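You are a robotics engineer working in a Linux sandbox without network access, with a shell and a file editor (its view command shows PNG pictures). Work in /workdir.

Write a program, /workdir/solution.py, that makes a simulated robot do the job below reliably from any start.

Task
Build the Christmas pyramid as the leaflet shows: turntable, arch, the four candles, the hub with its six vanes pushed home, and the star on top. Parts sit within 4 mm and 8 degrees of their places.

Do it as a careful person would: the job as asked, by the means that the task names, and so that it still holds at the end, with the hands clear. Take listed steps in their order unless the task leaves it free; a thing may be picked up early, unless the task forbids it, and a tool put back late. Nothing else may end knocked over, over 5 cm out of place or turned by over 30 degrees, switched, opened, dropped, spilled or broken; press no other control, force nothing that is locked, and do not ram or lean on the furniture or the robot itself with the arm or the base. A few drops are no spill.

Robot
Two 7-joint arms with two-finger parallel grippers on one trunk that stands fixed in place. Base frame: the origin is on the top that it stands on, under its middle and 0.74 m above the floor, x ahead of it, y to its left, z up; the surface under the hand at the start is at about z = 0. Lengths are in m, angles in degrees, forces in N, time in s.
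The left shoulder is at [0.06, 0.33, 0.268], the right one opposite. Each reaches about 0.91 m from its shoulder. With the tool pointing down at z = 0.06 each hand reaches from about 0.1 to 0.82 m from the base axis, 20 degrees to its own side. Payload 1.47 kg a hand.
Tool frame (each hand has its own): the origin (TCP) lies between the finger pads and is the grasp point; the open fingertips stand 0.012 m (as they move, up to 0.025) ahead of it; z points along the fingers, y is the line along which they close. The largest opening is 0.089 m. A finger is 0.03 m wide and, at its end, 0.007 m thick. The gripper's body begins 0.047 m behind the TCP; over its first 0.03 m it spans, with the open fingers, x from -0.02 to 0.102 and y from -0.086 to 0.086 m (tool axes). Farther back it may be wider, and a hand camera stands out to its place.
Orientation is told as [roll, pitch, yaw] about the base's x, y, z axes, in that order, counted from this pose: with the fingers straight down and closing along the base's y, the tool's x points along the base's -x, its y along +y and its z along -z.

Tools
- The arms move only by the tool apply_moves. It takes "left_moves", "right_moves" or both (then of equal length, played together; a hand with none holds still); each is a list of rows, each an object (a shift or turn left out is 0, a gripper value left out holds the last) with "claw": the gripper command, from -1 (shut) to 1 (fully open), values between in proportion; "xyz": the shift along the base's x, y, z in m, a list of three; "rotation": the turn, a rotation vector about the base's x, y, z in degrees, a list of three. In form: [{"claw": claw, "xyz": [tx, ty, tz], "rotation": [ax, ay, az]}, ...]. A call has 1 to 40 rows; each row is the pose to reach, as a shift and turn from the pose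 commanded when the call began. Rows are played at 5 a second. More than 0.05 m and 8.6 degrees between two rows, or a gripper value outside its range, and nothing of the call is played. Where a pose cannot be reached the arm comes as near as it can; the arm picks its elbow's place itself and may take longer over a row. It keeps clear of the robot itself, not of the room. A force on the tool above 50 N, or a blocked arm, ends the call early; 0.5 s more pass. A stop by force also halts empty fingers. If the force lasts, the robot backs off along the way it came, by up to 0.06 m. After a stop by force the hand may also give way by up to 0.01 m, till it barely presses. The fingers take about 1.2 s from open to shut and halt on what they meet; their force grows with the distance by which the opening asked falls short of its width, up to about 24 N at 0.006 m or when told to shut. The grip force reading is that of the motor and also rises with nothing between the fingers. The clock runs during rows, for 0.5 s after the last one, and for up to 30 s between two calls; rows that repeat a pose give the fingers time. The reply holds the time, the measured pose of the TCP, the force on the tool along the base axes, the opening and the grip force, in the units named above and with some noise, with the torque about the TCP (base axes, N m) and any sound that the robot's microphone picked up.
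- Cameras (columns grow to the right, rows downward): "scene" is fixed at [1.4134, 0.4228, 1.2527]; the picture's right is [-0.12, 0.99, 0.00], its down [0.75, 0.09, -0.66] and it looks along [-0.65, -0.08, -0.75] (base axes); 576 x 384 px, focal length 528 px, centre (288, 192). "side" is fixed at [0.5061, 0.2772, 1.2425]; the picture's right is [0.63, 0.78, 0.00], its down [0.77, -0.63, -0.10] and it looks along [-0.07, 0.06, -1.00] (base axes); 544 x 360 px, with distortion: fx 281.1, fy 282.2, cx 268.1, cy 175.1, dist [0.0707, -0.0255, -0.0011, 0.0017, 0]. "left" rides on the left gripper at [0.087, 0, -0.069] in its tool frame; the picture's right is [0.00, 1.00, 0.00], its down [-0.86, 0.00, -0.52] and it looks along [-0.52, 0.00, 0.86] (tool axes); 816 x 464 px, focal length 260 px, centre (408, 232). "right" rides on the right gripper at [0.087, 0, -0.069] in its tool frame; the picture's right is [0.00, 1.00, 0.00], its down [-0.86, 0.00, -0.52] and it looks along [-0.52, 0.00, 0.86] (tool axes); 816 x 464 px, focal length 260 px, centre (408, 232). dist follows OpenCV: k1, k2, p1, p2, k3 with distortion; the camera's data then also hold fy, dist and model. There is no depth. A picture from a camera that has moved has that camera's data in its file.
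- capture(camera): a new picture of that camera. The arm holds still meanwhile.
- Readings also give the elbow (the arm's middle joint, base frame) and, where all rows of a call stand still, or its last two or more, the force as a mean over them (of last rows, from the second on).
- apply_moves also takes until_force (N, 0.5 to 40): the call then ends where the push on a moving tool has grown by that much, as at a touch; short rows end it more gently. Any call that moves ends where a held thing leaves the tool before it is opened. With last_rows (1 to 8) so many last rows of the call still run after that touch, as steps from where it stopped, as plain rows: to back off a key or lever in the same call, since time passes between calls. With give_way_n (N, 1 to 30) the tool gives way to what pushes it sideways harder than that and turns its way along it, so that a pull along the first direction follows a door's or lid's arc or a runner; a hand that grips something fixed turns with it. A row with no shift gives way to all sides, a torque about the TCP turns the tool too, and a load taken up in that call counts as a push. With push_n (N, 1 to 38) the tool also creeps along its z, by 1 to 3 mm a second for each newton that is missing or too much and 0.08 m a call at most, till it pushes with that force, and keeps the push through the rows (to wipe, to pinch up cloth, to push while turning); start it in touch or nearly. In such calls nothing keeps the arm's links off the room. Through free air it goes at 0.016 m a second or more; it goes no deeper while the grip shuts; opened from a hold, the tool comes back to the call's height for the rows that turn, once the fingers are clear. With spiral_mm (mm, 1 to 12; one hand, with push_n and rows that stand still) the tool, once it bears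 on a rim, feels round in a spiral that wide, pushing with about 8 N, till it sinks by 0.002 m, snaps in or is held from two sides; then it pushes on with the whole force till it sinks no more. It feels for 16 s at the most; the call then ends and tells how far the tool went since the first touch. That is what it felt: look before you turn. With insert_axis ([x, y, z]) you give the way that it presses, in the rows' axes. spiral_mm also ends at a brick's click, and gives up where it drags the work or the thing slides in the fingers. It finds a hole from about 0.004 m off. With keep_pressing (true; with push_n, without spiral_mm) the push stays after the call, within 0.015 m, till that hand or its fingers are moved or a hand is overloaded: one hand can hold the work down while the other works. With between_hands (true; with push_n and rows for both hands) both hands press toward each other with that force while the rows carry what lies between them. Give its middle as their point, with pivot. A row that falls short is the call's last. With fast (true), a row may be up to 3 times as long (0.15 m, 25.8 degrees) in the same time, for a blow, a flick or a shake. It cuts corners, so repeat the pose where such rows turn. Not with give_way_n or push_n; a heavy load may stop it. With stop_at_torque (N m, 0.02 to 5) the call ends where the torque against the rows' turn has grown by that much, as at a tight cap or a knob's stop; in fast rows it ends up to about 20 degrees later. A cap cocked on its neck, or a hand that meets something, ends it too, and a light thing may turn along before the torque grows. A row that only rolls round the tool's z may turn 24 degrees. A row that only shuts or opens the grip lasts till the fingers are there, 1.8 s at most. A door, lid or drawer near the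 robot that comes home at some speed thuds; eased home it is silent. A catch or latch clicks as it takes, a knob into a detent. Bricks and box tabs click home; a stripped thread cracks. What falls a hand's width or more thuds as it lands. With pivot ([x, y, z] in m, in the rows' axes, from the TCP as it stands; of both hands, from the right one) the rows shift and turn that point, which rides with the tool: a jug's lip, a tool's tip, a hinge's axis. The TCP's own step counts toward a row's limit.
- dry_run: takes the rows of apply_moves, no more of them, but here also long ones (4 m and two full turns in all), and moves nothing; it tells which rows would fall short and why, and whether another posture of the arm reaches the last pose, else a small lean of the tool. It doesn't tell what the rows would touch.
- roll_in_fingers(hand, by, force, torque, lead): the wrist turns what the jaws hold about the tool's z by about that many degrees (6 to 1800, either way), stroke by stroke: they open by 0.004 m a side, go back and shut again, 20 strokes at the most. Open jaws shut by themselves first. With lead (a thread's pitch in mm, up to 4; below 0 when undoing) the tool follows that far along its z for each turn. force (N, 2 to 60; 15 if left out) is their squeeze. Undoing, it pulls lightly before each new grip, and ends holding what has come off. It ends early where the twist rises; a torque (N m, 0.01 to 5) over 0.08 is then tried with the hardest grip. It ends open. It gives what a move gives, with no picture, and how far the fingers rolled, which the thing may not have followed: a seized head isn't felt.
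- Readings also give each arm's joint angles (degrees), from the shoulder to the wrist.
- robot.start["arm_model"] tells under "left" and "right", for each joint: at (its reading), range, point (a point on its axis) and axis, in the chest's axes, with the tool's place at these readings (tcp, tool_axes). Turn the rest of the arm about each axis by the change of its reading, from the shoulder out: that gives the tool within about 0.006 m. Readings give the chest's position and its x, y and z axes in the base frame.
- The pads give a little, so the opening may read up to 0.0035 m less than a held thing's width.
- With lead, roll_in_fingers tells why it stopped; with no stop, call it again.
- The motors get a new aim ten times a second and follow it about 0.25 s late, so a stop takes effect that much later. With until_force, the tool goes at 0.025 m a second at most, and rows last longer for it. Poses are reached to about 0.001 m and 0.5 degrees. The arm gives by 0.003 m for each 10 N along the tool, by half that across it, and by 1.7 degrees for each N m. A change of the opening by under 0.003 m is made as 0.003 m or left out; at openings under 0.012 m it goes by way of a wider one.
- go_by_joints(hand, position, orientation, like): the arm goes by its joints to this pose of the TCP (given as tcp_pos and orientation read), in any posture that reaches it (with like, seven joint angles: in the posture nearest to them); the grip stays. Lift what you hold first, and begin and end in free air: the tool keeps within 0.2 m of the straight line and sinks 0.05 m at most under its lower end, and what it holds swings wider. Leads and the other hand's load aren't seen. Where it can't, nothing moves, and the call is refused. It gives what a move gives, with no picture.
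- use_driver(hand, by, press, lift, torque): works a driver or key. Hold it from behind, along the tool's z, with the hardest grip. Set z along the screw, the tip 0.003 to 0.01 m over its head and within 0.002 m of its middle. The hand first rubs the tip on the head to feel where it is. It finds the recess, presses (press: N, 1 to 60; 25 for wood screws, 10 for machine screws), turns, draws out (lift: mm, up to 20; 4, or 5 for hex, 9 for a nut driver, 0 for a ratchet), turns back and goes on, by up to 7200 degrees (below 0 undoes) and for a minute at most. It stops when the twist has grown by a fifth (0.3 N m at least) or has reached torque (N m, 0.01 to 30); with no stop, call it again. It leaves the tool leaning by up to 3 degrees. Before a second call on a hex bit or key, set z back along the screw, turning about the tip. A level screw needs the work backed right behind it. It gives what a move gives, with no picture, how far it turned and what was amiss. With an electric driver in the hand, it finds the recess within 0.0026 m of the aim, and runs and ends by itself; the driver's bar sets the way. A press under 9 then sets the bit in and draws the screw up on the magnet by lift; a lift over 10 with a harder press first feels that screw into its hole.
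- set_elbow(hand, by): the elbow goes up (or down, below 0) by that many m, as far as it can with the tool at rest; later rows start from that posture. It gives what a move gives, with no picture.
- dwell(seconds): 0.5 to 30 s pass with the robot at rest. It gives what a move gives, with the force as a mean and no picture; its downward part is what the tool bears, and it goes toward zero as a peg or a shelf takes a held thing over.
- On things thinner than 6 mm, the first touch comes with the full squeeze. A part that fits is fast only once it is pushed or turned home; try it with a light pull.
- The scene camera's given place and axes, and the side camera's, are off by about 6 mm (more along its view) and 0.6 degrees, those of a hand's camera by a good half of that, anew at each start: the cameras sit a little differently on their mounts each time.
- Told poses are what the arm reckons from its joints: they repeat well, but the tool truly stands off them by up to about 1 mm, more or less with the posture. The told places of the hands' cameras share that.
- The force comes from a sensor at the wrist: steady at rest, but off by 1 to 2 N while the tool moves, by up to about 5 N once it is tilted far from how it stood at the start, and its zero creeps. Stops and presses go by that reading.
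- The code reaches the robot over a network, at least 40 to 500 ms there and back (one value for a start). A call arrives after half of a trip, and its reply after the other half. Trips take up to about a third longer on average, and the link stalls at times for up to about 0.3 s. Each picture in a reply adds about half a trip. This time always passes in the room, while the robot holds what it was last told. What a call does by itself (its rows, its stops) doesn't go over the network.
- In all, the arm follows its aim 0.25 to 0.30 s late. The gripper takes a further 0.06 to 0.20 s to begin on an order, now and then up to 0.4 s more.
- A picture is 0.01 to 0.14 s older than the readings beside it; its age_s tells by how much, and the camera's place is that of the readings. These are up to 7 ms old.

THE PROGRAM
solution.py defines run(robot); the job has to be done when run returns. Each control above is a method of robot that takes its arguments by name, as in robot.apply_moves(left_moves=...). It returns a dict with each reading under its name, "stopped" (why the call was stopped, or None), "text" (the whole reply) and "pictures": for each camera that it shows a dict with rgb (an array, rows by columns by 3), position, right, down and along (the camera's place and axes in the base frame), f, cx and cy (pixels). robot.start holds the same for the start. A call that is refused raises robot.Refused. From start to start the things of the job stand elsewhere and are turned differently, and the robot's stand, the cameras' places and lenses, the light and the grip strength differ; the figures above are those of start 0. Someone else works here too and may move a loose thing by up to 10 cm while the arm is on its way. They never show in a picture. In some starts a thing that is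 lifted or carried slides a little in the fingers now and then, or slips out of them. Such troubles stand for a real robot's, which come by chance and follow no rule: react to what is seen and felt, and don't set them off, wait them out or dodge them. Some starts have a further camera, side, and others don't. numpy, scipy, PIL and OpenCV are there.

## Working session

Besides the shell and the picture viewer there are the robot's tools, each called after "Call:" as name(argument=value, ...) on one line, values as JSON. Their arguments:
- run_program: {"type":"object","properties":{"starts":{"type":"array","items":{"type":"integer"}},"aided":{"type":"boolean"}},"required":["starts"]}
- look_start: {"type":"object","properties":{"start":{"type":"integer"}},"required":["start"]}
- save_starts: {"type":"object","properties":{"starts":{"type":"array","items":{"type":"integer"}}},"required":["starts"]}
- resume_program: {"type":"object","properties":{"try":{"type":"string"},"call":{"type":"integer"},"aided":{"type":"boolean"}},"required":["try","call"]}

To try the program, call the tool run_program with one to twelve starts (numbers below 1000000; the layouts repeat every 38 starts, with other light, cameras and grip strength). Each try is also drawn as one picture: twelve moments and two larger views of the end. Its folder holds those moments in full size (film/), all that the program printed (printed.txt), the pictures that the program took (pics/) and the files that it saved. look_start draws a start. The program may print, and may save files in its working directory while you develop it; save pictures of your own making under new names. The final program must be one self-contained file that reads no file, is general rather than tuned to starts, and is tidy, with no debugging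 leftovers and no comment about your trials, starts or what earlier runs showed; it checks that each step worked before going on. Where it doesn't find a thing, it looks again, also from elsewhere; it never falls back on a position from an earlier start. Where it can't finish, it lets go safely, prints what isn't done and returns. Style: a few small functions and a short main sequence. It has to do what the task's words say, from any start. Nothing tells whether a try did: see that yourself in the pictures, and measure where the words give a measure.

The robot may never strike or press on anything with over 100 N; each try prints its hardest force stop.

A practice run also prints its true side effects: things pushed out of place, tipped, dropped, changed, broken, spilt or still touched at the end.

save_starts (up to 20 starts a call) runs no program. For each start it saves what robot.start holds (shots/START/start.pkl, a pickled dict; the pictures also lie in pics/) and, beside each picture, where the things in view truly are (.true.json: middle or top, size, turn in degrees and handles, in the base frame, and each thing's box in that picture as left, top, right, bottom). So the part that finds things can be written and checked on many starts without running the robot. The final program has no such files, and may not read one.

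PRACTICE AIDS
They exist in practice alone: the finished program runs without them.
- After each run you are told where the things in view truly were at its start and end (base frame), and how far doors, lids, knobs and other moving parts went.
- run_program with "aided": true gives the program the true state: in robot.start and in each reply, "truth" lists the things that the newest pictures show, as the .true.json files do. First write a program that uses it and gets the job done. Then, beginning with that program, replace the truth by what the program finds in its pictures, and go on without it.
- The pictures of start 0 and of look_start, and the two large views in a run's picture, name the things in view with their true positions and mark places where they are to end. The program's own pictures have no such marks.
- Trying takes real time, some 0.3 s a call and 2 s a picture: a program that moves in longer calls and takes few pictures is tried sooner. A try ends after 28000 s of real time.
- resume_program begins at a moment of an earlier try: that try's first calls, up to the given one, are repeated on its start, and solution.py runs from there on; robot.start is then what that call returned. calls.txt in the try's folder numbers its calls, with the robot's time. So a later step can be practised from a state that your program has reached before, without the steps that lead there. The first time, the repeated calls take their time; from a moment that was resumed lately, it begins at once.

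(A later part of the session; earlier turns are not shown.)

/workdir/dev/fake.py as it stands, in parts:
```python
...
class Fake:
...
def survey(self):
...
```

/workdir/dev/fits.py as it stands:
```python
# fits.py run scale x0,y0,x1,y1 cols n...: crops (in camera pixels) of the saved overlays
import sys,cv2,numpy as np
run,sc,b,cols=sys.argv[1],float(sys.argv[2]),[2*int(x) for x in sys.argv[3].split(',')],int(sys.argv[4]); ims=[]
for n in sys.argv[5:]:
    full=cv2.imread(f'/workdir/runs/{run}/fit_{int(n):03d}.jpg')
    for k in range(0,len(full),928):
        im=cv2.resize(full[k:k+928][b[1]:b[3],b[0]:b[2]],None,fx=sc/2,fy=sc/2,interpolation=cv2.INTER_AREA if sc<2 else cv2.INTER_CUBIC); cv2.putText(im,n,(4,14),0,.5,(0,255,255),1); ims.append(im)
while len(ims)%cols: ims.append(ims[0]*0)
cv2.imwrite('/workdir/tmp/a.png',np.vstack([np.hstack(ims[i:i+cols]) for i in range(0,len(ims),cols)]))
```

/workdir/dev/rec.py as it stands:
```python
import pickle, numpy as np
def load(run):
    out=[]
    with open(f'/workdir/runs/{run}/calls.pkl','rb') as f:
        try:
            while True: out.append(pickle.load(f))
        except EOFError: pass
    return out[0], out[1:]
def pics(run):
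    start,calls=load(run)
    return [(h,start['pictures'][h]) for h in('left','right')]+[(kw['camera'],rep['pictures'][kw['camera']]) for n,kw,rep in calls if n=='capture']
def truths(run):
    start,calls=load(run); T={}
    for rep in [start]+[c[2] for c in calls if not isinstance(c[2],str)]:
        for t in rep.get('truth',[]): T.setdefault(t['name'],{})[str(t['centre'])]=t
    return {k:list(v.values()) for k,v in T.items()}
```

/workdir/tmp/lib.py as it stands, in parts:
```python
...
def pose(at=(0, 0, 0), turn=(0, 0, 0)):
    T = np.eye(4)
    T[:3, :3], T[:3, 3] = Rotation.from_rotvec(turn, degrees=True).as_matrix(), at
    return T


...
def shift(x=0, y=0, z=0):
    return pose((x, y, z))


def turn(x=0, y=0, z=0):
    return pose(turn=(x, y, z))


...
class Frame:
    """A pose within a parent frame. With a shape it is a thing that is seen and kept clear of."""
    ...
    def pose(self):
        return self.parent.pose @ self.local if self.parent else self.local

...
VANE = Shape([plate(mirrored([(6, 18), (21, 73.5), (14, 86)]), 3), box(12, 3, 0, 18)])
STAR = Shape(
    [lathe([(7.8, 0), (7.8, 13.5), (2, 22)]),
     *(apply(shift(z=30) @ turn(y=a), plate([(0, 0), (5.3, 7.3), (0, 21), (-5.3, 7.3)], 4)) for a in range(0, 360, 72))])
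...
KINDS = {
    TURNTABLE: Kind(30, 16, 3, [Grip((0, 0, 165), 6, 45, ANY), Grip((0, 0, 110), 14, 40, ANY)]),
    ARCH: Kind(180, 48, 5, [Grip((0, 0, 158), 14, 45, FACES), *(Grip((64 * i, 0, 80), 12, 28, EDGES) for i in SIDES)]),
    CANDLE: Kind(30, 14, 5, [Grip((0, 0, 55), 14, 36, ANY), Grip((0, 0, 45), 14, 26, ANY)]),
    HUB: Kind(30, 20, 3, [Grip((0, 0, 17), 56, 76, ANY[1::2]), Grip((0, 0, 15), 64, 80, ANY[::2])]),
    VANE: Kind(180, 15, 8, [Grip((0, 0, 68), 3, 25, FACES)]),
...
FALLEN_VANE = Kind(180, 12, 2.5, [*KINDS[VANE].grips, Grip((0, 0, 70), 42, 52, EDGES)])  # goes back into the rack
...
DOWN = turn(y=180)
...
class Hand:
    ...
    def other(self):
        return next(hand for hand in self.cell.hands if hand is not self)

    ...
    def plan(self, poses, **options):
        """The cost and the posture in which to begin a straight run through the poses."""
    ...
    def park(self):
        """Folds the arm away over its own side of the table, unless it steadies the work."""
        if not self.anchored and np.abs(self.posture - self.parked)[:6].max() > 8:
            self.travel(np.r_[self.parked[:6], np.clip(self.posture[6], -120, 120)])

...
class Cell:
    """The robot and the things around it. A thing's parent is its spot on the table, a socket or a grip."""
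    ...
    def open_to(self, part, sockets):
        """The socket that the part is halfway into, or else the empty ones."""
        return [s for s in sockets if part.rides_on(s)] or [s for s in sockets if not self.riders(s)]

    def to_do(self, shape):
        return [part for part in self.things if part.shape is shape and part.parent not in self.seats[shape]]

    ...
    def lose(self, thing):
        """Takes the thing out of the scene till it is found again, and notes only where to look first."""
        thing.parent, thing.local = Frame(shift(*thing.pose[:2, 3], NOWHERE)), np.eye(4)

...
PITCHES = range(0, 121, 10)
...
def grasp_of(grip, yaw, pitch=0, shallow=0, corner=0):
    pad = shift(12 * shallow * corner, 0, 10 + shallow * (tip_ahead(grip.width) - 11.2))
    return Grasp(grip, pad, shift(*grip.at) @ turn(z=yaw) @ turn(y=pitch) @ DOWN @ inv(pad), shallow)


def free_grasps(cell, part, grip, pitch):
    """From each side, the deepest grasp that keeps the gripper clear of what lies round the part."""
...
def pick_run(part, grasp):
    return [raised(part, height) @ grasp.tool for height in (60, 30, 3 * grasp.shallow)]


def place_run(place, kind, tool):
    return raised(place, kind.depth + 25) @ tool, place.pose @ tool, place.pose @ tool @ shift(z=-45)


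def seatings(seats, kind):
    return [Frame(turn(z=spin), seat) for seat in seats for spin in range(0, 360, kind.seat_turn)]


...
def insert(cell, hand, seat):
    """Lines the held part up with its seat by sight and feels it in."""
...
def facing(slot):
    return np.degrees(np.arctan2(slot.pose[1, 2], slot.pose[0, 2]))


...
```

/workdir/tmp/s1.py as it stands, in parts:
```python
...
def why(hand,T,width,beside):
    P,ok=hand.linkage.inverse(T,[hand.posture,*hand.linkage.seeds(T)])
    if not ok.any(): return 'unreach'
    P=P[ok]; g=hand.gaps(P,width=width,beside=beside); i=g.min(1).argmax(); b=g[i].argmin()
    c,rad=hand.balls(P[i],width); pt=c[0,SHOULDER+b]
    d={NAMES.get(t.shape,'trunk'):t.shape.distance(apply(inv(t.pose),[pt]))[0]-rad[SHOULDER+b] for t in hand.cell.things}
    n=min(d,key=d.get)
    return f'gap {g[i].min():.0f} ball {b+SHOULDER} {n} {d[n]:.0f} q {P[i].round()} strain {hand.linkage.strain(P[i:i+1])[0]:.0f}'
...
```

View /workdir/runs/029_start234/film.png

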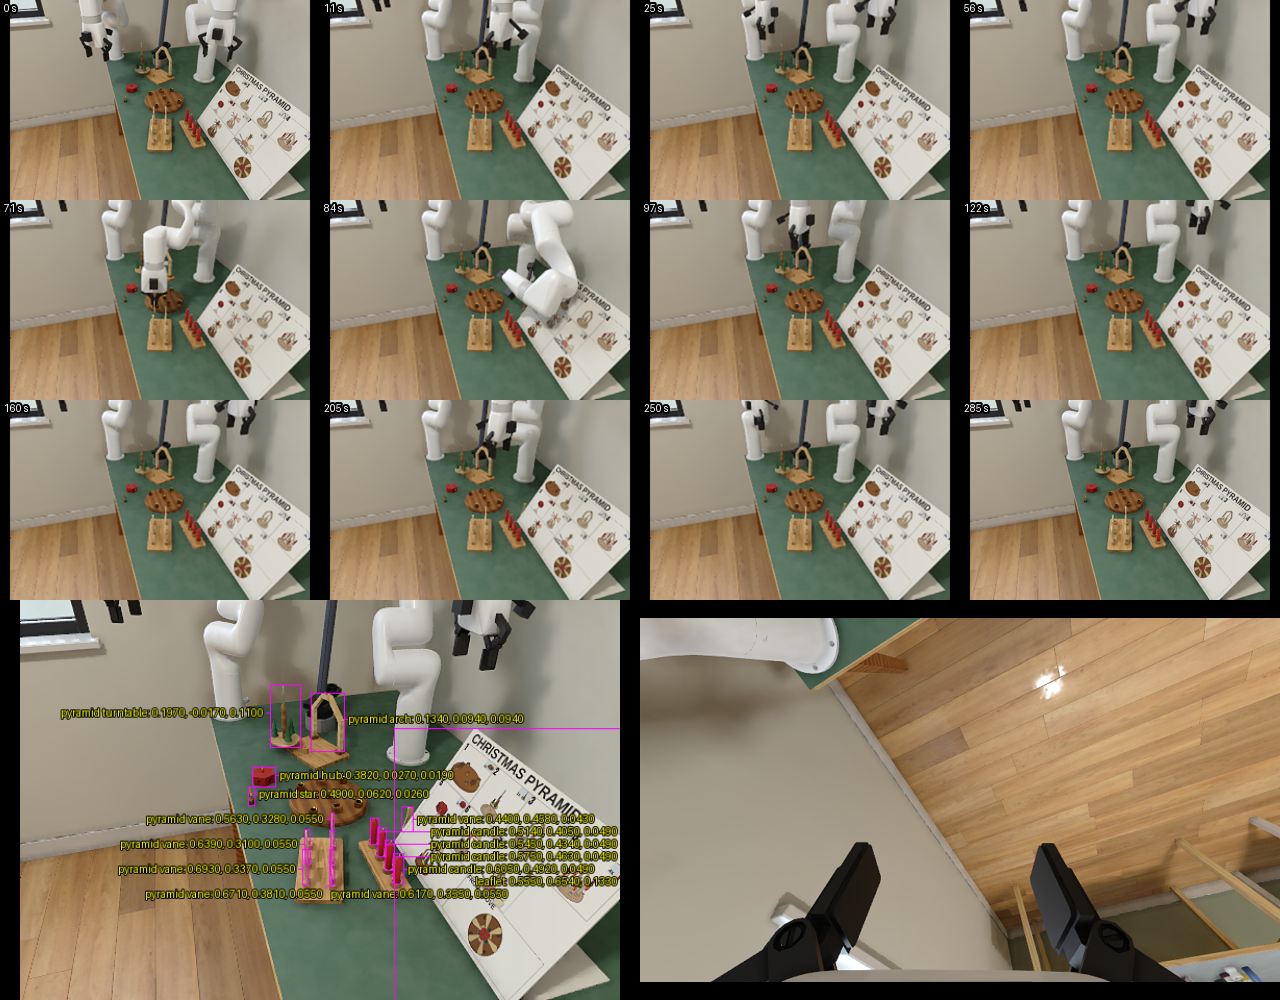

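```bash
cd /workdir && cat dev/fake.py && cat > tmp/s2.py <<'E'
import sys; sys.path.insert(0,'/workdir/dev'); sys.path.insert(0,'/workdir/tmp')
from s1 import *
r=Fake(233%38); cell=Cell(r)
with contextlib.redirect_stdout(io.StringIO()): cell.survey()
for h in cell.hands: h.park()
v=cell.to_do(VANE)[0]
v.parent=Frame(shift(337,501)); v.local=turn(z=135.8)@shift(z=1.5)@turn(x=90)@shift(z=-43)
kind=FALLEN_VANE
for gi,grip in enumerate(kind.grips):
    for pitch in PITCHES:
        for g in free_grasps(cell,v,grip,pitch):
            for hand in cell.hands[:1]:
                print(gi,pitch,'z',(v.pose@g.tool)[:3,2].round(1),'x',(v.pose@g.tool)[:3,0].round(1),g.shallow,g.pad[0,3],hand.name,why(hand,v.pose@g.tool,grip.opening,hand.other.parked),round(min(9999,hand.plan(pick_run(v,g),width=grip.opening,beside=hand.other.parked)[0])))
E
OMP_NUM_THREADS=1 python tmp/s2.py
```

```text
# kinematic stand-in: true places, no pictures; checks that the planner finds its way in every layout
import sys,time,pickle,io,contextlib,traceback; sys.path.insert(0,'/workdir/dev'); sys.path.insert(0,'/workdir/tmp')
import lib; from lib import *; from truth import truth
np.set_printoptions(precision=1, suppress=True, linewidth=200)
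class Fake:
    class Refused(Exception): pass
    def __init__(s,k):
        s.start=pickle.load(open(f'/workdir/shots/{k}/start.pkl','rb')); s.k=k; s.t=0; s.n=0; s.worst=[]
        s.L={h:Linkage(s.start,h) for h in('left','right')}; s.q={h:np.array(s.start[h+'_joint angles']) for h in s.L}; s.w={h:88.7 for h in s.L}
        s.start={**s.start,**s.reply()}
    def reply(s):
        r={'stopped':None}
        for h in s.L:
            T=s.L[h].forward(s.q[h])[0]
            r[h+'_tcp_pos']=T[:3,3]/1000; r[h+'_orientation']=Rotation.from_matrix((T@DOWN)[:3,:3]).as_euler('xyz',degrees=True); r[h+'_joint angles']=s.q[h]; r[h+'_width']=s.w[h]/1000; r[h+'_force']=[0,0,0]
        return r
    def go_by_joints(s,hand,position,orientation,like):
        s.t+=np.abs(s.q[hand]-like).max()/45+1; s.n+=1; s.q[hand]=np.array(like)
        if VERB: print('     go',hand,np.round(like),np.array(position)*1000)
        return s.reply()
    def apply_moves(s,**kw):
        for h in s.L:
            rows=kw.get(h+'_moves',[]); T0=s.L[h].forward(s.q[h])[0]
            for r in rows:
                if 'claw' in r: s.w[h]=(r['claw']+1)/2*89 or WIDTH[0]
                if 'xyz' in r:
                    c=T0[:3,3]+np.array(kw.get('pivot',(0,0,0)))*1000; G=pose(c+np.array(r['xyz'])*1000,r['rotation'])@shift(*-c)@T0
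                    q,ok=s.L[h].inverse(G,s.q[h]); s.q[h]=q[0]
                    if not ok[0]: s.worst.append('short '+h)
            s.t+=len(rows)*.2+.25
        s.n+=1
        return s.reply()
WIDTH=[0]; take0=lib.take
def take(hand,part,kind,grasp): WIDTH[0]=grasp.grip.width; take0(hand,part,kind,grasp)
lib.take=take
def survey(self):
    T=truth(self.robot.k); self.robot.cell=self
    T.setdefault('pyramid base',[{'centre':[.364,.201] if self.robot.k==23 else [.4,.237],'yaw':45,'foot_top_z':[0]}]); T.setdefault('leaflet',[{'centre':[.64,.781],'yaw':53,'foot_top_z':[0]}])
    f=lambda t:shift(*(np.array(t['centre'][:2])*1000),t['foot_top_z'][0]*1000)@turn(z=t['yaw'])
    for hand in self.hands:
        for x,y,yaw in SURVEY[hand.name]:
            if not list(self.views_from([(hand,x,y,yaw)])): print('{noview',hand.name,x,y,yaw)
    for thing in self.loose:
        n=NAMES[thing.shape]
        if thing.shape is RACK:
            P=np.array([t['centre'] for t in T['pyramid vane']])*1000; yaw=T['pyramid vane'][0]['yaw']+90; thing.parent.local=shift(*P.mean(0)[:2])@turn(z=yaw)
        elif thing.shape is BLOCK:
            P=np.array([t['centre'] for t in T['pyramid candle']])*1000; thing.parent.local=shift(*P.mean(0)[:2])@turn(z=T['pyramid candle'][0]['yaw'])
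        elif thing.shape is BOARD:
            thing.parent.local=f(T['pyramid arch'][0])@shift(0,-45,-12)
        else: thing.parent.local=f(T[[k for k in T if k.endswith(n)][0]][0])
    self.table=np.array([(0,-300),(800,-300),(800,800),(0,800)],np.float32)
    if hasattr(self,'surveyed'): self.surveyed()
Cell.survey=survey; Cell.check=Cell.glance=lambda *a,**k:[]; Hand.look=lambda s:1
VERB='-v' in sys.argv
if __name__=='__main__':
  for k in map(int,[a for a in sys.argv[1:] if a!='-v']):
    r=Fake(k); t=time.time(); out=io.StringIO(); err=''
    try:
        with contextlib.redirect_stdout(sys.stdout if VERB else out): lib.run(r)
    except Exception: err=traceback.format_exc()
    L=out.getvalue().split('\n')
    print(k,f'{time.time()-t:.0f}s sim {r.t:.0f} n {r.n}',' '.join(l.split()[1][:2]+l.split()[2][0].upper()+l.split()[3]+('' if l.split()[5]=='0' else '/'+l.split()[5])+('' if l.split()[7]=='0' else '*') for l in L if l.startswith('choose')),'W',max([int(l.split()[1]) for l in L if l.startswith('   watch')]+[0]),list(dict.fromkeys(l[:60] for l in L if l.startswith(('{no','Not','Trying')))),set(r.worst) or '',err,flush=True)
1 40 z [-0.5 -0.5 -0.6] x [-0.4 -0.5  0.8] 1 -12.0 left gap -14 ball 6 trunk 166 q [ -77.   52.   47.  102.  -20.   91. -151.] strain 31 9999
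1 50 z [-0.4 -0.5 -0.8] x [ 0.5  0.5 -0.6] 1 12.0 left gap -25 ball 15 leaflet -25 q [-162.  -54.  117.  111.   42.   92.  -24.] strain 104 9999
1 50 z [-0.4 -0.5 -0.8] x [-0.5 -0.5  0.6] 1 -12.0 left gap -25 ball 15 leaflet -25 q [ 24.  70. -75. 110.  53. 103. 147.] strain 48 9999
1 60 z [-0.3 -0.4 -0.9] x [ 0.6  0.6 -0.5] 1 12.0 left gap -0 ball 15 leaflet -0 q [-82.  31.  48. 125. -17.  65.  25.] strain 27 9999
1 60 z [-0.3 -0.4 -0.9] x [-0.6 -0.6  0.5] 1 -12.0 left gap -0 ball 15 leaflet -0 q [ -82.   31.   48.  125.  -18.   65. -155.] strain 42 9999
1 70 z [-0.2 -0.2 -0.9] x [ 0.7  0.7 -0.3] 1 12.0 left gap 2 ball 27 candle block 142 q [ 34.  37. -69. 133.  42.  63. -21.] strain 43 29
1 70 z [-0.2 -0.2 -0.9] x [-0.7 -0.7  0.3] 1 -12.0 left gap 2 ball 23 leaflet 160 q [ 21.  24. -56. 135.  29.  56. 169.] strain 90 92
1 80 z [-0.1 -0.1 -1. ] x [ 0.7  0.7 -0.2] 1 12.0 left gap 2 ball 27 candle block 142 q [ 42.  26. -72. 144.  40.  46. -18.] strain 44 30
1 80 z [-0.1 -0.1 -1. ] x [-0.7 -0.7  0.2] 1 -12.0 left gap 2 ball 22 candle block 142 q [ 36.  19. -67. 145.  31.  42. 169.] strain 96 103
1 90 z [ 0. -0. -1.] x [ 0.7  0.7 -0. ] 1 0.0 left gap 2 ball 23 candle block 143 q [ 44.  16. -71. 152.  34.  27. -12.] strain 42 34
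1 90 z [ 0. -0. -1.] x [-0.7 -0.7 -0. ] 1 0.0 left gap 2 ball 26 candle block 143 q [ -16.    4.  -16.  153.    3.   23. -169.] strain 66 85
1 100 z [ 0.1  0.1 -1. ] x [0.7 0.7 0.2] 1 -12.0 left gap 2 ball 22 leaflet 160 q [  81.   -6. -120.  158.  -37.   11.   41.] strain 73 42
1 100 z [ 0.1  0.1 -1. ] x [-0.7 -0.7 -0.2] 1 12.0 left gap 2 ball 26 candle block 142 q [-134.  -11.  111.  158.   35.   11.  169.] strain 125 68
1 110 z [ 0.2  0.2 -0.9] x [0.7 0.7 0.3] 1 -12.0 left gap 2 ball 23 candle block 142 q [ -6.   7.  -8. 159.  71. -10. -40.] strain 29 63
1 110 z [ 0.2  0.2 -0.9] x [-0.7 -0.7 -0.3] 1 12.0 left gap 2 ball 26 candle block 142 q [-163.   -6.  144.  165.   38.   -9.  169.] strain 203 60
1 120 z [ 0.3  0.4 -0.9] x [0.6 0.6 0.5] 1 -12.0 left gap 2 ball 23 candle block 142 q [-49.  13.  32. 170.  37. -34. -10.] strain 66 67
1 120 z [ 0.3  0.4 -0.9] x [-0.6 -0.6 -0.5] 1 12.0 left gap 2 ball 27 leaflet 162 q [   7.   11.  -28.  172.   15.  -30. -169.] strain 123 65
```

```bash
cd /workdir && cat > tmp/s3.py <<'E'
import sys; sys.path.insert(0,'/workdir/dev'); sys.path.insert(0,'/workdir/tmp')
from s1 import *
def state(k,nv):
    r=Fake(k); cell=Cell(r)
    with contextlib.redirect_stdout(io.StringIO()): cell.survey()
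    for shape,seats in cell.seats.items():
        if shape is not STAR:
            for p,s in list(zip(cell.to_do(shape),seats))[:nv if shape is VANE else 9]: p.parent,p.local=s,np.eye(4)
    for h in cell.hands: h.park()
    return cell
if __name__=='__main__':
  for k in map(int,sys.argv[1:]):
    out=[]
    for nv in (0,3):
        cell=state(k,nv); v=cell.to_do(VANE)[0]; cell.lose(v); homes=cell.open_to(v,cell.homes[VANE]); kind=FALLEN_VANE; grip=kind.grips[1]
        for pitch in (40,50,60,70,80,90):
            c=''
            for hand in cell.hands:
                best=min(hand.plan(place_run(pl,kind,grasp_of(grip,90,pitch*s,1,cn).tool),width=grip.opening,beside=hand.other.parked)[0] for pl in seatings(homes,kind) for s,cn in ((1,1),(-1,-1)))
                c+=hand.name[0].upper() if best<150 else hand.name[0] if best<9999 else '-'
            out.append(f'{pitch}{c}')
        out.append('|')
    print(k,*out,flush=True)
E
OMP_NUM_THREADS=1 python tmp/s3.py 0 2 4 6 8 10 12 > tmp/o1.txt & OMP_NUM_THREADS=1 python tmp/s3.py 1 3 5 7 9 11 13 > tmp/o2.txt; wait; cat tmp/o1.txt tmp/o2.txt
```

```text
0 40-- 50-- 60-- 70-- 80-- 90-- | 40L- 50L- 60-- 70-- 80-- 90-- |
2 40-- 50-- 60-- 70-- 80-- 90-- | 40L- 50L- 60L- 70L- 80-- 90-- |
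4 40-- 50-- 60-- 70-- 80-- 90-- | 40L- 50L- 60L- 70L- 80-- 90-- |
6 40L- 50L- 60-- 70-- 80-- 90-- | 40L- 50L- 60L- 70L- 80L- 90-- |
8 40L- 50-- 60-- 70-- 80-- 90-- | 40L- 50L- 60L- 70-- 80-- 90-- |
10 40L- 50-- 60-- 70-- 80-- 90-- | 40L- 50L- 60L- 70-- 80-- 90-- |
12 40-- 50-- 60-- 70-- 80-- 90-- | 40-- 50-- 60-- 70-- 80-- 90-- |
1 40-- 50-- 60-- 70-- 80-- 90-- | 40L- 50l- 60-- 70L- 80-- 90-- |
3 40-- 50-- 60-- 70-- 80-- 90-- | 40L- 50L- 60L- 70L- 80-- 90-- |
5 40-- 50-- 60-- 70-- 80-- 90-- | 40L- 50l- 60L- 70L- 80L- 90-- |
7 40-- 50-- 60-- 70-- 80-- 90-- | 40L- 50L- 60L- 70l- 80-- 90-- |
9 40-- 50-- 60-- 70-- 80-- 90-- | 40l- 50L- 60l- 70-- 80L- 90-- |
11 40-- 50-- 60-- 70-- 80-- 90-- | 40L- 50L- 60L- 70L- 80-- 90-- |
13 40-- 50-- 60-- 70-- 80-- 90-- | 40L- 50L- 60L- 70L- 80L- 90L- |
```

```bash
cd /workdir && cat > tmp/s4.py <<'E'
import sys; sys.path.insert(0,'/workdir/dev'); sys.path.insert(0,'/workdir/tmp')
from s3 import *
for k in map(int,sys.argv[1:]):
    cell=state(k,5); slot=cell.seats[VANE][5]; hub=slot.holder; kind=KINDS[VANE]; grip=FALLEN_VANE.grips[1]
    v=cell.to_do(VANE)[0]; cell.lose(v)
    res={}
    for aside in (150,210,30,330):
        for bearing in range(-30,121,15):
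            hub.local=hub.local@turn(z=bearing-facing(slot))
            holds=[shift(*hub.pose[:3,3])@turn(z=bearing-s+aside)@shift(z=43)@DOWN for s in (0,30,60)]
            h,posture=cell.right.plan(holds,width=76,beside=cell.left.parked)
            if np.isinf(h): continue
            for pitch in (50,60,70,80,90):
                cn=1 if pitch<90 else 0
                best=min(cell.left.plan(place_run(slot,kind,turn(z=sp)@grasp_of(grip,90,pitch*s,1,cn*s).tool),width=grip.opening,beside=posture)[0] for s in (1,-1) for sp in (0,180))
                res.setdefault((aside,pitch),[]).append((h+best,bearing))
    print(k,' | '.join(f'{a}: '+' '.join(f'{p}:{min(res[a,p])[0]:.0f}@{min(res[a,p])[1]}' if np.isfinite(min(res[a,p])[0]) else '-' for p in (50,60,70,80,90)) for a in (150,210,30,330) if (a,50) in res),flush=True)
E
OMP_NUM_THREADS=1 python tmp/s4.py 0 2 4 6 > tmp/o1.txt & OMP_NUM_THREADS=1 python tmp/s4.py 1 3 5 7 > tmp/o2.txt; wait; cat tmp/o1.txt tmp/o2.txt
```

```text
0 150: 50:167@75 - - - - | 210: 50:108@75 60:108@75 70:115@90 - - | 30: 50:112@120 60:113@120 70:113@120 - - | 330: 50:107@60 60:119@60 70:138@75 80:170@60 90:218@90
2 150: 50:167@75 - - - - | 210: 50:108@75 60:107@75 70:115@90 - - | 30: 50:112@120 60:113@120 70:113@120 - - | 330: 50:107@60 60:119@60 70:138@75 80:170@60 90:219@90
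4 150: 50:167@75 - - - - | 210: 50:108@75 60:108@75 70:115@90 - - | 30: 50:112@120 60:113@120 70:113@120 - - | 330: 50:107@60 60:119@60 70:138@75 80:170@60 90:219@90
6 150: 50:167@75 - - - - | 210: 50:108@75 60:108@75 70:115@90 - - | 30: 50:112@120 60:113@120 70:113@120 - - | 330: 50:107@60 60:119@60 70:138@75 80:170@60 90:214@90
1 150: 50:167@75 - - - - | 210: 50:108@75 60:108@75 70:115@90 - - | 30: 50:112@120 60:113@120 70:113@120 - - | 330: 50:107@60 60:119@60 70:138@75 80:170@60 90:217@90
3 150: 50:167@75 - - - - | 210: 50:108@75 60:107@75 70:115@90 - - | 30: 50:112@120 60:113@120 70:113@120 - - | 330: 50:107@60 60:119@60 70:138@75 80:170@60 90:214@90
5 150: 50:167@75 - - - - | 210: 50:108@75 60:108@75 70:115@90 - - | 30: 50:112@120 60:113@120 70:113@120 - - | 330: 50:107@60 60:119@60 70:138@75 80:170@60 90:217@90
7 150: 50:167@75 - - - - | 210: 50:108@75 60:107@75 70:115@90 - - | 30: 50:112@120 60:113@120 70:113@120 - - | 330: 50:107@60 60:119@60 70:138@75 80:170@60 90:215@90
```

```bash
cd /workdir && grep -nE "maybe|see |find|seated" runs/029_start233/log.txt | cut -c1-200 | tail -62 | head -70; ls runs/029_start233/*.jpg
```

```text
63:      maybe [358.   210.25  21.42] 90 330 0.19
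64:      maybe [373.17 252.67  21.42] 90 330 0.18
65:      maybe [359.37 212.24  21.42] 90 333 0.2
66:      maybe [337.75 501.71   1.48] 90 294 0.64
67:      maybe [373.22 252.61  21.42] 90 329 0.18
68:find vane [308.14 470.93   1.46] 135.8 130 4
69:   see vane 0.74 [308.1 470.9   1.5] y135.8 t90.0 e[ 1.1  0.8 -0.5]
84:   see vane 0.66 [591.4 347.5  11.4] y-129.9 t3.1 e[ 1.5  0.3 -0.6] | vane rack 0.70 [610.7 331.4  -0.5] y-129.9 t0.2 e[ 0.6 -0.6 -1.5]
87:   see vane 0.68 [591.1 347.3  11.3] y-130.0 t3.0 e[ 0.9 -0.  -0.8] | vane rack 0.69 [610.3 331.2  -0.7] y-129.9 t0.1 e[ 0.3 -0.8 -1.7]
110:      maybe [444.94 362.73   3.1 ] 85 256 0.73
111:      maybe [444.95 362.76   3.11] 85 258 0.72
112:      maybe [445.07 362.98   3.87] 85 283 0.71
113:      maybe [443.1  362.88   5.49] 80 265 0.55
114:      maybe [358.63 212.79  21.42] 90 322 0.2
115:      maybe [374.88 254.61  21.42] 90 332 0.18
116:      maybe [367.58 224.5   35.78] 78 362 0.17
117:      maybe [441.68 364.67   8.14] 100 311 0.23
118:      maybe [434.71 205.53  21.41] 90 319 0.16
119:find vane [420.6  398.13   0.09] 37.3 115 4
120:   see vane 0.71 [420.6 398.1   0.1] y37.3 t85.0 e[ 1.1  1.  -4.1]
135:   see vane 0.77 [553.6 301.4  11.9] y-129.9 t3.1 e[ 1.2 -0.3 -0.2] | vane rack 0.71 [611.4 331.4   0.1] y-129.9 t0.2 e[ 1.3 -0.6 -0.9]
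138:   see vane 0.74 [553.1 301.2  11.9] y-129.9 t3.2 e[ 0.6 -0.7 -0.1] | vane rack 0.69 [610.8 331.1  -0. ] y-129.9 t0.1 e[ 0.8 -0.9 -1. ]
160:      maybe [411.45 295.69  21.34] 90 333 0.63
161:      maybe [411.45 295.7   21.34] 90 333 0.63
162:      maybe [411.47 295.73  21.34] 90 333 0.63
163:      maybe [411.43 295.69  21.34] 90 333 0.62
164:      maybe [353.11 232.53  21.41] 90 339 0.28
165:      maybe [375.91 255.07  21.41] 90 329 0.28
166:      maybe [413.86 292.17  27.94] 107 245 0.37
167:      maybe [371.19 260.97  21.41] 90 339 0.24
168:      maybe [369.99 262.46  21.41] 90 338 0.24
169:      maybe [369.94 262.4   21.41] 90 338 0.24
170:find vane [441.86 326.16  21.34] -45.0 109 4
171:   see vane 0.63 [441.9 326.2  21.3] y-45.0 t90.0 e[ 0.5 -0.3 -0.7]
178:   see vane 0.83 [441.9 326.   21.1] y-44.7 t90.0 e[ 0.7 -0.6 -0.9]
181:   see vane 0.78 [442.2 326.   21.1] y-44.7 t90.0 e[ 1.  -0.5 -0.9]
191:   see vane rack 0.60 [610.3 329.3   0.5] y-129.2 t2.0 e[ 0.7 -2.9 -0.6] | vane 0.69 [553.7 300.1  50.1] y49.7 t0.4 e[ 0.7 -1.5 -0.9]
196:   see vane rack 0.67 [609.8 329.7   0.1] y-130.0 t0.9 e[-0.  -2.4 -0.9] | vane 0.74 [554.2 297.9  30.2] y50.9 t1.9 e[ 0.4 -0.9 -0.9]
205:   see vane 0.54 [552.6 299.7  14.1] y49.1 t3.7 e[-0.4 -1.3  2.1] | vane rack 0.75 [610.1 329.6  -1.2] y-130.0 t0.1 e[ 0.1 -2.4 -2.2]
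206:   seated [ 0.1  -0.16  3.36] [ 3.69 -0.19 -0.93]
222:      maybe [553.2  298.9   68.69] 1 231 0.19
223:      maybe [450.44 184.25  21.42] 90 355 0.17
224:      maybe [559.41 337.66  14.02] 90 300 0.29
225:      maybe [559.86 329.71   7.87] 94 231 0.17
226:      maybe [559.85 338.63  16.21] 82 312 0.23
227:      maybe [625.02 386.67  12.43] 90 330 0.16
228:      maybe [595.06 346.75  12.45] 90 332 0.19
229:      maybe [373.55 259.96  21.42] 90 353 0.16
230:      maybe [556.61 335.81  12.23] 81 305 0.21
231:      maybe [378.35 227.21  39.41] 90 373 0.2
232:find vane [  552.59   299.66 -9999.  ] 0.0 0 4
233:   see vane 0.00 [  552.6   299.7 -9999. ] y0.0 t0.0 e[  215.6  -201.3 -9958. ]
243:      maybe [450.72 184.46  21.42] 90 731 0.15
244:      maybe [359.76 211.84  21.42] 90 718 0.2
245:      maybe [359.51 211.34  21.41] 90 721 0.2
246:      maybe [365.44 215.12  27.89] 101 601 0.15
247:      maybe [434.98 206.59  21.4 ] 90 703 0.18
248:      maybe [373.61 253.42  21.42] 90 725 0.16
249:      maybe [406.03 269.54  21.41] 90 667 0.19
250:      maybe [439.03 361.01   5.62] 85 444 0.48
251:find vane [408.87 391.45   1.98] 45.5 80 8
252:   see vane 0.48 [408.9 391.4   2. ] y45.5 t85.2 e[ 1.   0.  -1.4]
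runs/029_start233/fit_023.jpg
runs/029_start233/fit_025.jpg
runs/029_start233/fit_044.jpg
runs/029_start233/fit_047.jpg
runs/029_start233/fit_049.jpg
runs/029_start233/fit_068.jpg
runs/029_start233/fit_071.jpg
runs/029_start233/fit_073.jpg
runs/029_start233/fit_092.jpg
runs/029_start233/fit_095.jpg
runs/029_start233/fit_097.jpg
runs/029_start233/fit_105.jpg
runs/029_start233/fit_108.jpg
runs/029_start233/fit_114.jpg
runs/029_start233/fit_128.jpg
runs/029_start233/fit_137.jpg
```

```bash
cd /workdir && python dev/fits.py 029_start233 1 100,0,716,464 2 68 114 92
```

```text
(no output)
```

View /workdir/tmp/a.png

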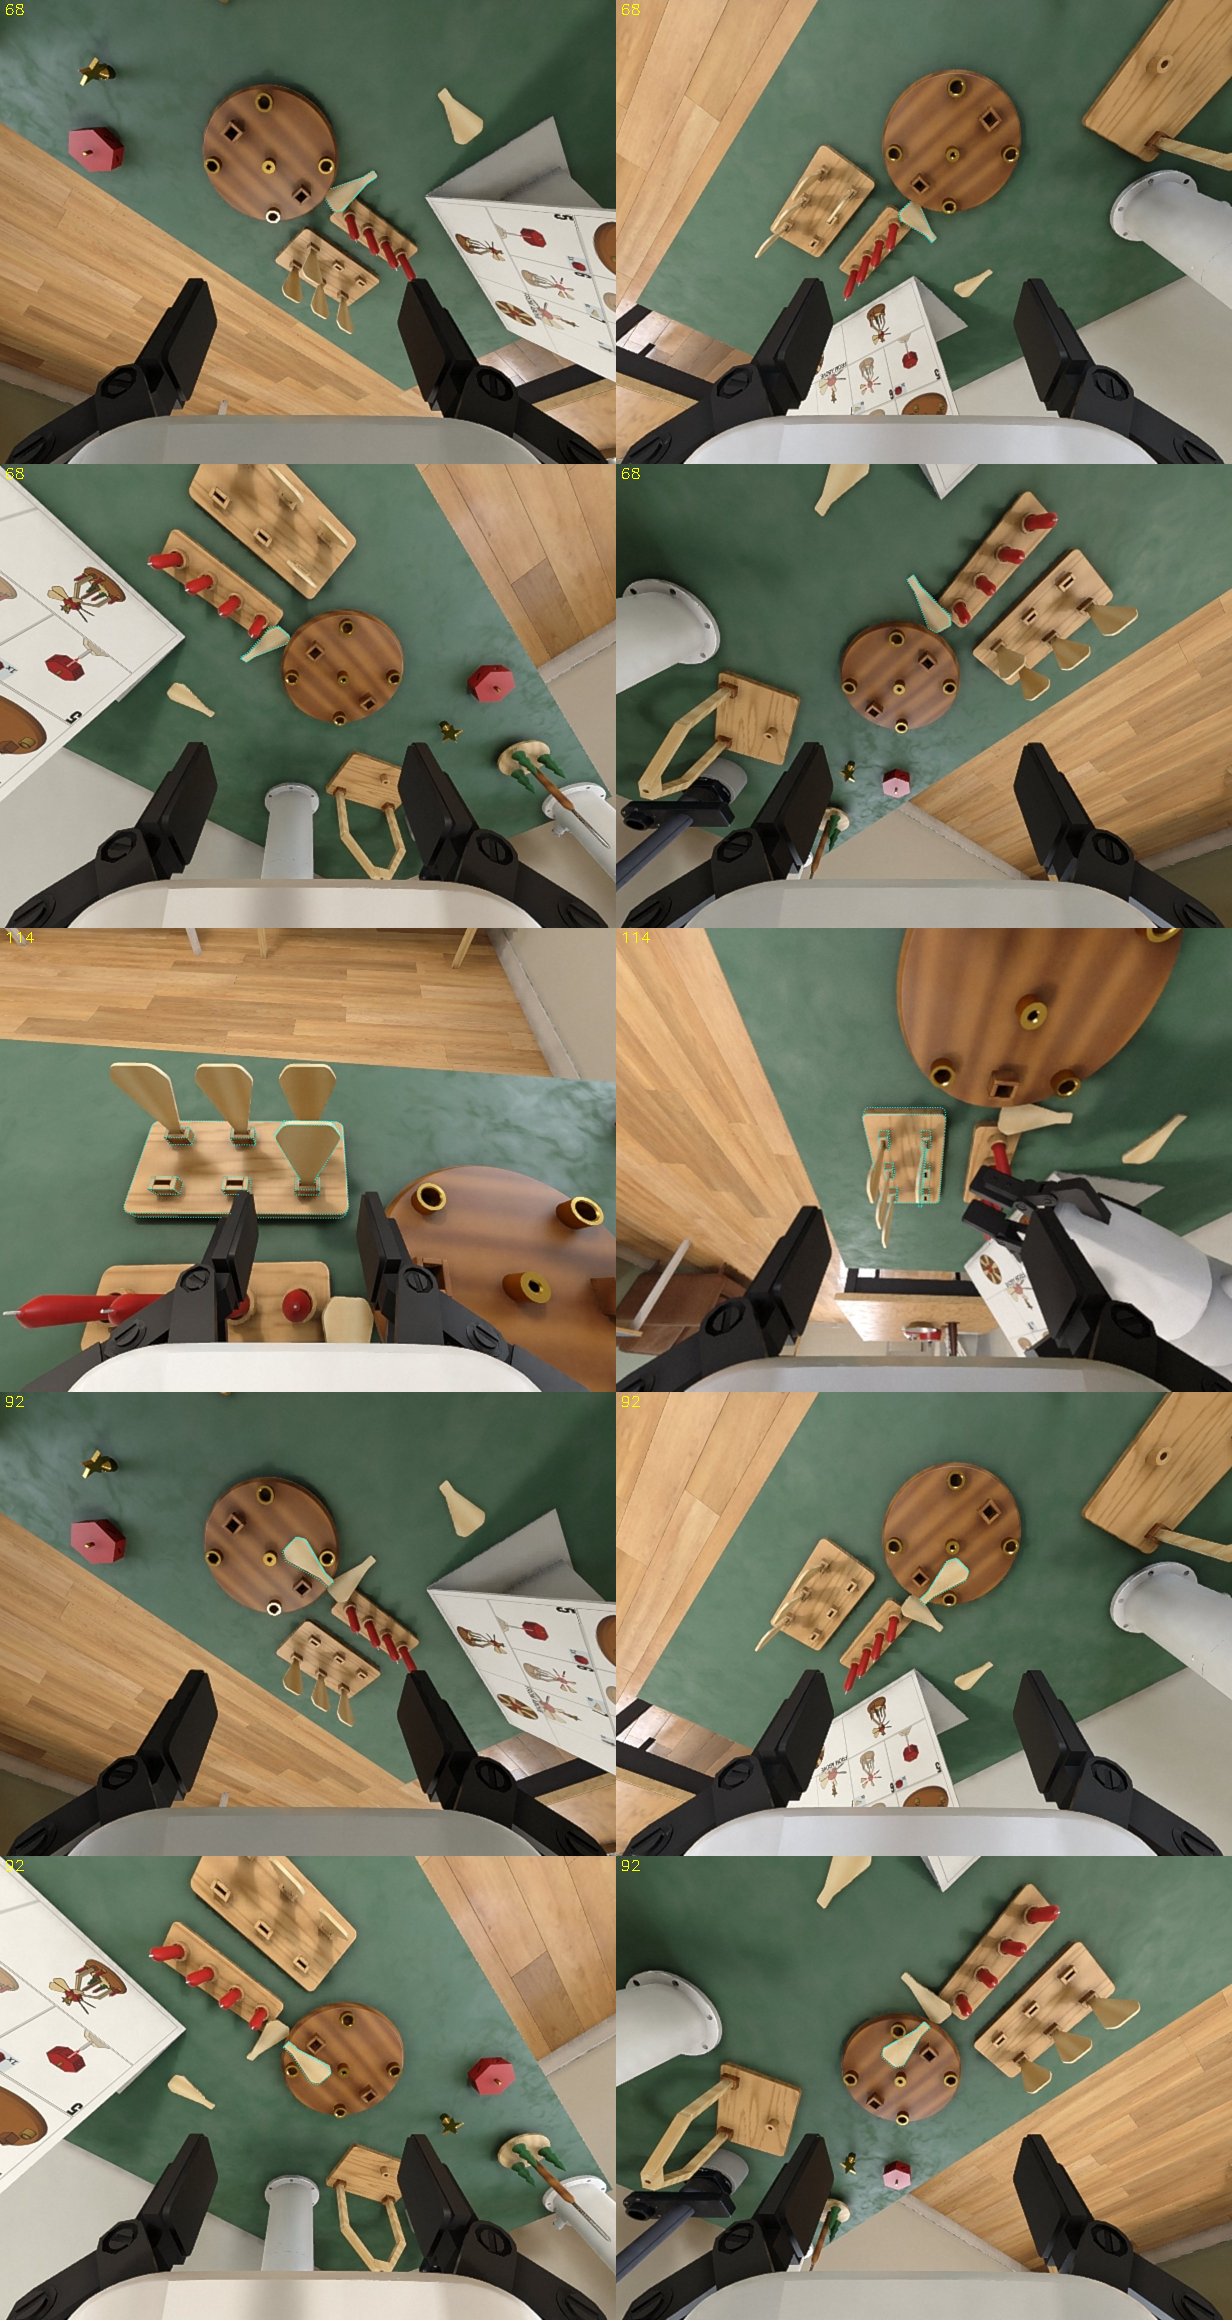

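```bash
cd /workdir && grep -l "held thing left" runs/*/log.txt runs/*/printed.txt 2>/dev/null | grep -v 029_ | head -20; for f in $(grep -l "held thing left" runs/*/log.txt runs/*/printed.txt 2>/dev/null | grep -v 029_); do echo "## $f"; grep -B4 -m1 "held thing left" $f | cut -c1-210; done; cat dev/ev.py
```

```text
runs/009_start0/log.txt
runs/022_start137/log.txt
runs/024_start214/log.txt
runs/026_start219/log.txt
runs/026_start230/log.txt
## runs/009_start0/log.txt
-- joints left t 43.8 stopped None pics []
    [0.5373, 0.0764, 0.3553] [0.3, -49.1, -140.3] q [-6.6, 42.0, 34.1, 51.9, 23.2, 113.4, 69.8]
cap 10 left hub ['stopped', 'text', 'taken', 'truth', 'pictures']
want [ 25.863    6.3926  15.3198  97.7131  -1.7335  76.1275 -88.4885]
-- joints right t 45.6 stopped stopped (right hand): the held thing left the tool; the commanded pose is now the measured one pics []
## runs/022_start137/log.txt
   [32 121s/4.3] go_by_j left t=72.1 [123.5 189.8 493.5] [0.0, 0.3, -1.3] F [-0.4, 0.1, -1.4] w 6.0 [108 -51 -12 107 -11 123 -87] 
   [33 126s/4.8] go_by_j left t=74.8 [364.5 201.2 514.5] [0.1, 0.2, 105.2] F [-0.1, -0.1, -1.0] w 6.0 [ 23 -17   0  86   0 111 -52] 
   [34 129s/3.3] go_by_j left t=76.9 [363.4 201.5 254.6] [0.0, 0.2, 105.0] F [-0.2, 0.1, -0.7] w 0.0 [ 23 -29   0 139   0  69 -52] 
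   watch 59 7
   [35 131s/1.3] go_by_j right t=78.2 [ 369.3 -384.5  389.9] [-0.1, -0.1, 141.4] F [-0.1, 0.0, -0.1] w 88.8 [-10 -30   0 118   0  92  28] stopped (left hand): the held thing left the tool; the commanded pose is
## runs/024_start214/log.txt
   [26 112s/3.4] apply_m left t=53.6 [115.  175.2 174.9] [-0.1, 0.0, 82.4] F [-0.2, 0.1, -0.1] w 44.7  
   [27 115s/2.7] apply_m left t=55.2 [115.  175.2 174.8] [-0.2, -0.1, 82.4] F [0.1, -0.2, 0.0] w 6.1  
   [28 119s/4.2] apply_m left t=57.8 [114.5 175.6 215.9] [-0.1, 0.0, 82.4] F [-0.3, 0.0, -0.9] w 6.1  
   [29 124s/3.9] go_by_j left t=60.1 [113.9 175.9 365.4] [-0.2, -0.1, 82.4] F [-0.4, -0.2, -0.7] w 6.1 [102 -63 -12 137 -11 106  -4] 
   [30 127s/3.0] go_by_j left t=61.6 [107.   41.6 392.6] [-0.6, -0.8, 95.1] F [-0.5, -0.1, -0.3] w 0.0 [ 85 -34  -2 120  -2  94  -2] heard: thud | stopped (left hand): the held thing left the tool; the commande
## runs/026_start219/log.txt
   see vane 0.54 [604.4 387.5  11. ] y50.1 t4.1 e[-1.2 -0.2 -1.1] | vane rack 0.69 [623.6 371.5  -1. ] y50.1 t0.1 e[-0.4  0.5 -2. ]
   [324 1546s/8.4] apply_m left t=694.8 [604.2 387.8  88.9] [0.0, 0.0, -129.8] F [-0.3, -0.1, 0.5] w 24.8  
   [325 1550s/4.4] apply_m left t=696.5 [604.3 387.7  88.9] [0.1, 0.0, -129.8] F [-0.5, -0.1, 0.6] w 3.2  
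   [326 1560s/9.2] apply_m left t=699.3 [605.6 389.3 128.9] [-0.1, -1.6, -129.7] F [-0.5, 0.1, 0.7] w 3.2  
   [327 1569s/8.6] go_by_j left t=702.0 [550.6 408.8 166. ] [-10.7, 6.4, -87.0] F [-1.0, 0.6, 1.1] w 0.0 [ -4  16  -2 105  -7  69  90] stopped (left hand): the held thing left the tool; the commanded pose is no
## runs/026_start230/log.txt
   see vane 0.76 [676.1 305.3  11.1] y-109.4 t3.9 e[-1.2  0.3 -1. ] | vane rack 0.74 [672.5 370.2  -0.7] y-109.4 t0.2 e[-0.5  0.1 -1.7]
   [349 1525s/8.4] apply_m left t=639.1 [676.8 305.4  88.4] [-0.1, 0.0, -109.3] F [-0.7, -0.6, -0.1] w 25.0  
   [350 1529s/4.5] apply_m left t=640.5 [676.7 305.3  88.5] [-0.1, 0.0, -109.3] F [-0.8, -0.6, 0.0] w 3.2  
   [351 1537s/8.4] apply_m left t=643.2 [676.6 305.2 128.2] [-0.1, 0.0, -109.3] F [-0.9, -0.4, -0.1] w 3.2  
   [352 1544s/6.5] go_by_j left t=645.0 [604.5 370.8 149.6] [-11.2, 6.0, -78.4] F [-1.1, 0.4, -1.5] w 0.0 [ -8  28   7  90  -7  74 103] heard: thud | stopped (left hand): the held thing left the tool; the comma
# ev.py run...: what truly happened: things that moved without a hand, slips in the fingers, end state
import sys; sys.path.insert(0,'/workdir/dev'); sys.path.insert(0,'/workdir/tmp')
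from rec import *; from lib import *
np.set_printoptions(precision=1, suppress=True, linewidth=200)
def tool(rep,h): return pose(np.array(rep[h+'_tcp_pos'])*1000,Rotation.from_euler('xyz',rep[h+'_orientation'],degrees=True).as_rotvec(degrees=True))@DOWN
for run in sys.argv[1:]:
    start,calls=load(run); calls=[c for c in calls if not isinstance(c[2],str)]; print('==',run)
    state=start; known={}; held={}; last={}
    for n,(name,kw,rep) in enumerate([('start',{},start)]+calls):
        if 'left_tcp_pos' in rep:
            for h in('left','right'):
                if state[h+'_width']>.0025 and rep[h+'_width']<.001: print(f'  [{n}] {h} EMPTY at',np.array(rep[h+'_tcp_pos'])*1000,name,'t',rep['time_s'])
            state=rep
        for h in('left','right'):
            if any('claw' in r for r in kw.get(h+'_moves',[])): held.pop(h,None); held.update({h:None} if kw[h+'_moves'][0]['claw']<-.99 else {})
        for t in rep.get('truth',[]):
            c=np.array(t['centre'])*1000; nm=t['name'].split()[-1]
            if nm not in('vane','candle'): last[nm]=t
            inhand=False
            for h in held:
                l=apply(inv(tool(state,h)),[c])[0]
                if abs(l[1])<3 and abs(l[0])<(25 if nm in("vane","candle") else 60) and -10<l[2]<110 and abs(state[h+'_width']*1000-{'vane':3,'candle':14,'arch':14,'hub':56,'star':4,'turntable':6}.get(nm,99))<2 and not(nm=='vane' and l[2]>65):
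                    inhand=True
                    if held[h] is None or norm(l-held[h])>2.2:
                        if held[h] is not None or '-v' in sys.argv: print(f'  [{n}] {h} {nm} in hand',held[h],'->',l,'tilt',t['tilt'],name,'tcp',tool(state,h)[:3,3])
                        held[h]=l
            if nm in('rack','block','board','base','leaflet','hub','star','turntable','arch') and not inhand:
                if nm in known and norm(c-known[nm])>4 and not(nm in('hub','star','turntable','arch') and 'base' in known and norm((c-known['base'])[:2])<4): print(f'  [{n}] {nm} moved',known[nm],'->',c,'yaw',t['yaw'])
                known[nm]=c
        vanes=[np.array(t['centre'])*1000 for t in rep.get('truth',[]) if t['name'].endswith('vane') and t['centre'][2]>.19]
        if len(vanes)==6 and 'hub' in last: radii=np.array([norm((v-np.array(last['hub']['centre'])*1000)[:2]) for v in vanes]); last['radii']=radii
    print('  vane radii',last.get('radii'))
```

```bash
cd /workdir && python - <<'E'
import sys; sys.path.insert(0,'dev')
from rec import *
import cv2
ims=[]
for run in ('026_start219','026_start230'):
    start,calls=load(run); calls=[c for c in calls if not isinstance(c[2],str)]
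    i=[k for k,c in enumerate(calls) if 'held thing left' in str(c[2].get('stopped'))][0]
    print(run,i,len(calls))
    caps=[c for c in calls[i:] if c[0]=='capture']
    for t in calls[-1][2]['truth']:
        if 'vane' in t['name']: print(t['centre'],t['yaw'],t['tilt'])
    for c in caps[:2]: ims.append(c[2]['pictures'][c[1]['camera']]['rgb'][:,100:716])
print(len(ims))
if ims: cv2.imwrite('tmp/a.png',np.vstack([np.hstack(ims[i:i+2]) for i in range(0,len(ims)-1,2)])[...,::-1])
E
ls runs/026_start219/film | tail -3
```

```text
026_start219 326 332
[0.418, 0.185, 0.212] -70.0 145
[0.363, 0.194, 0.211] -130.0 145
[0.343, 0.247, 0.211] 170.0 145
[0.379, 0.29, 0.211] 110.0 145
[0.505, 0.442, 0.014] 150.0 16
[0.644, 0.432, 0.055] -40.0 94
[0.623, 0.371, 0.013] 50.0 0
026_start230 351 356
[0.61, 0.375, 0.011] 136.0 12
[0.38, 0.289, 0.212] 110.0 145
[0.344, 0.246, 0.211] 170.0 145
[0.364, 0.193, 0.211] -130.0 145
[0.42, 0.184, 0.212] -70.0 144
[0.455, 0.227, 0.212] -10.0 145
[0.673, 0.37, 0.013] 71.0 0
0
09_464s.png
10_607s.png
11_716s.png
```

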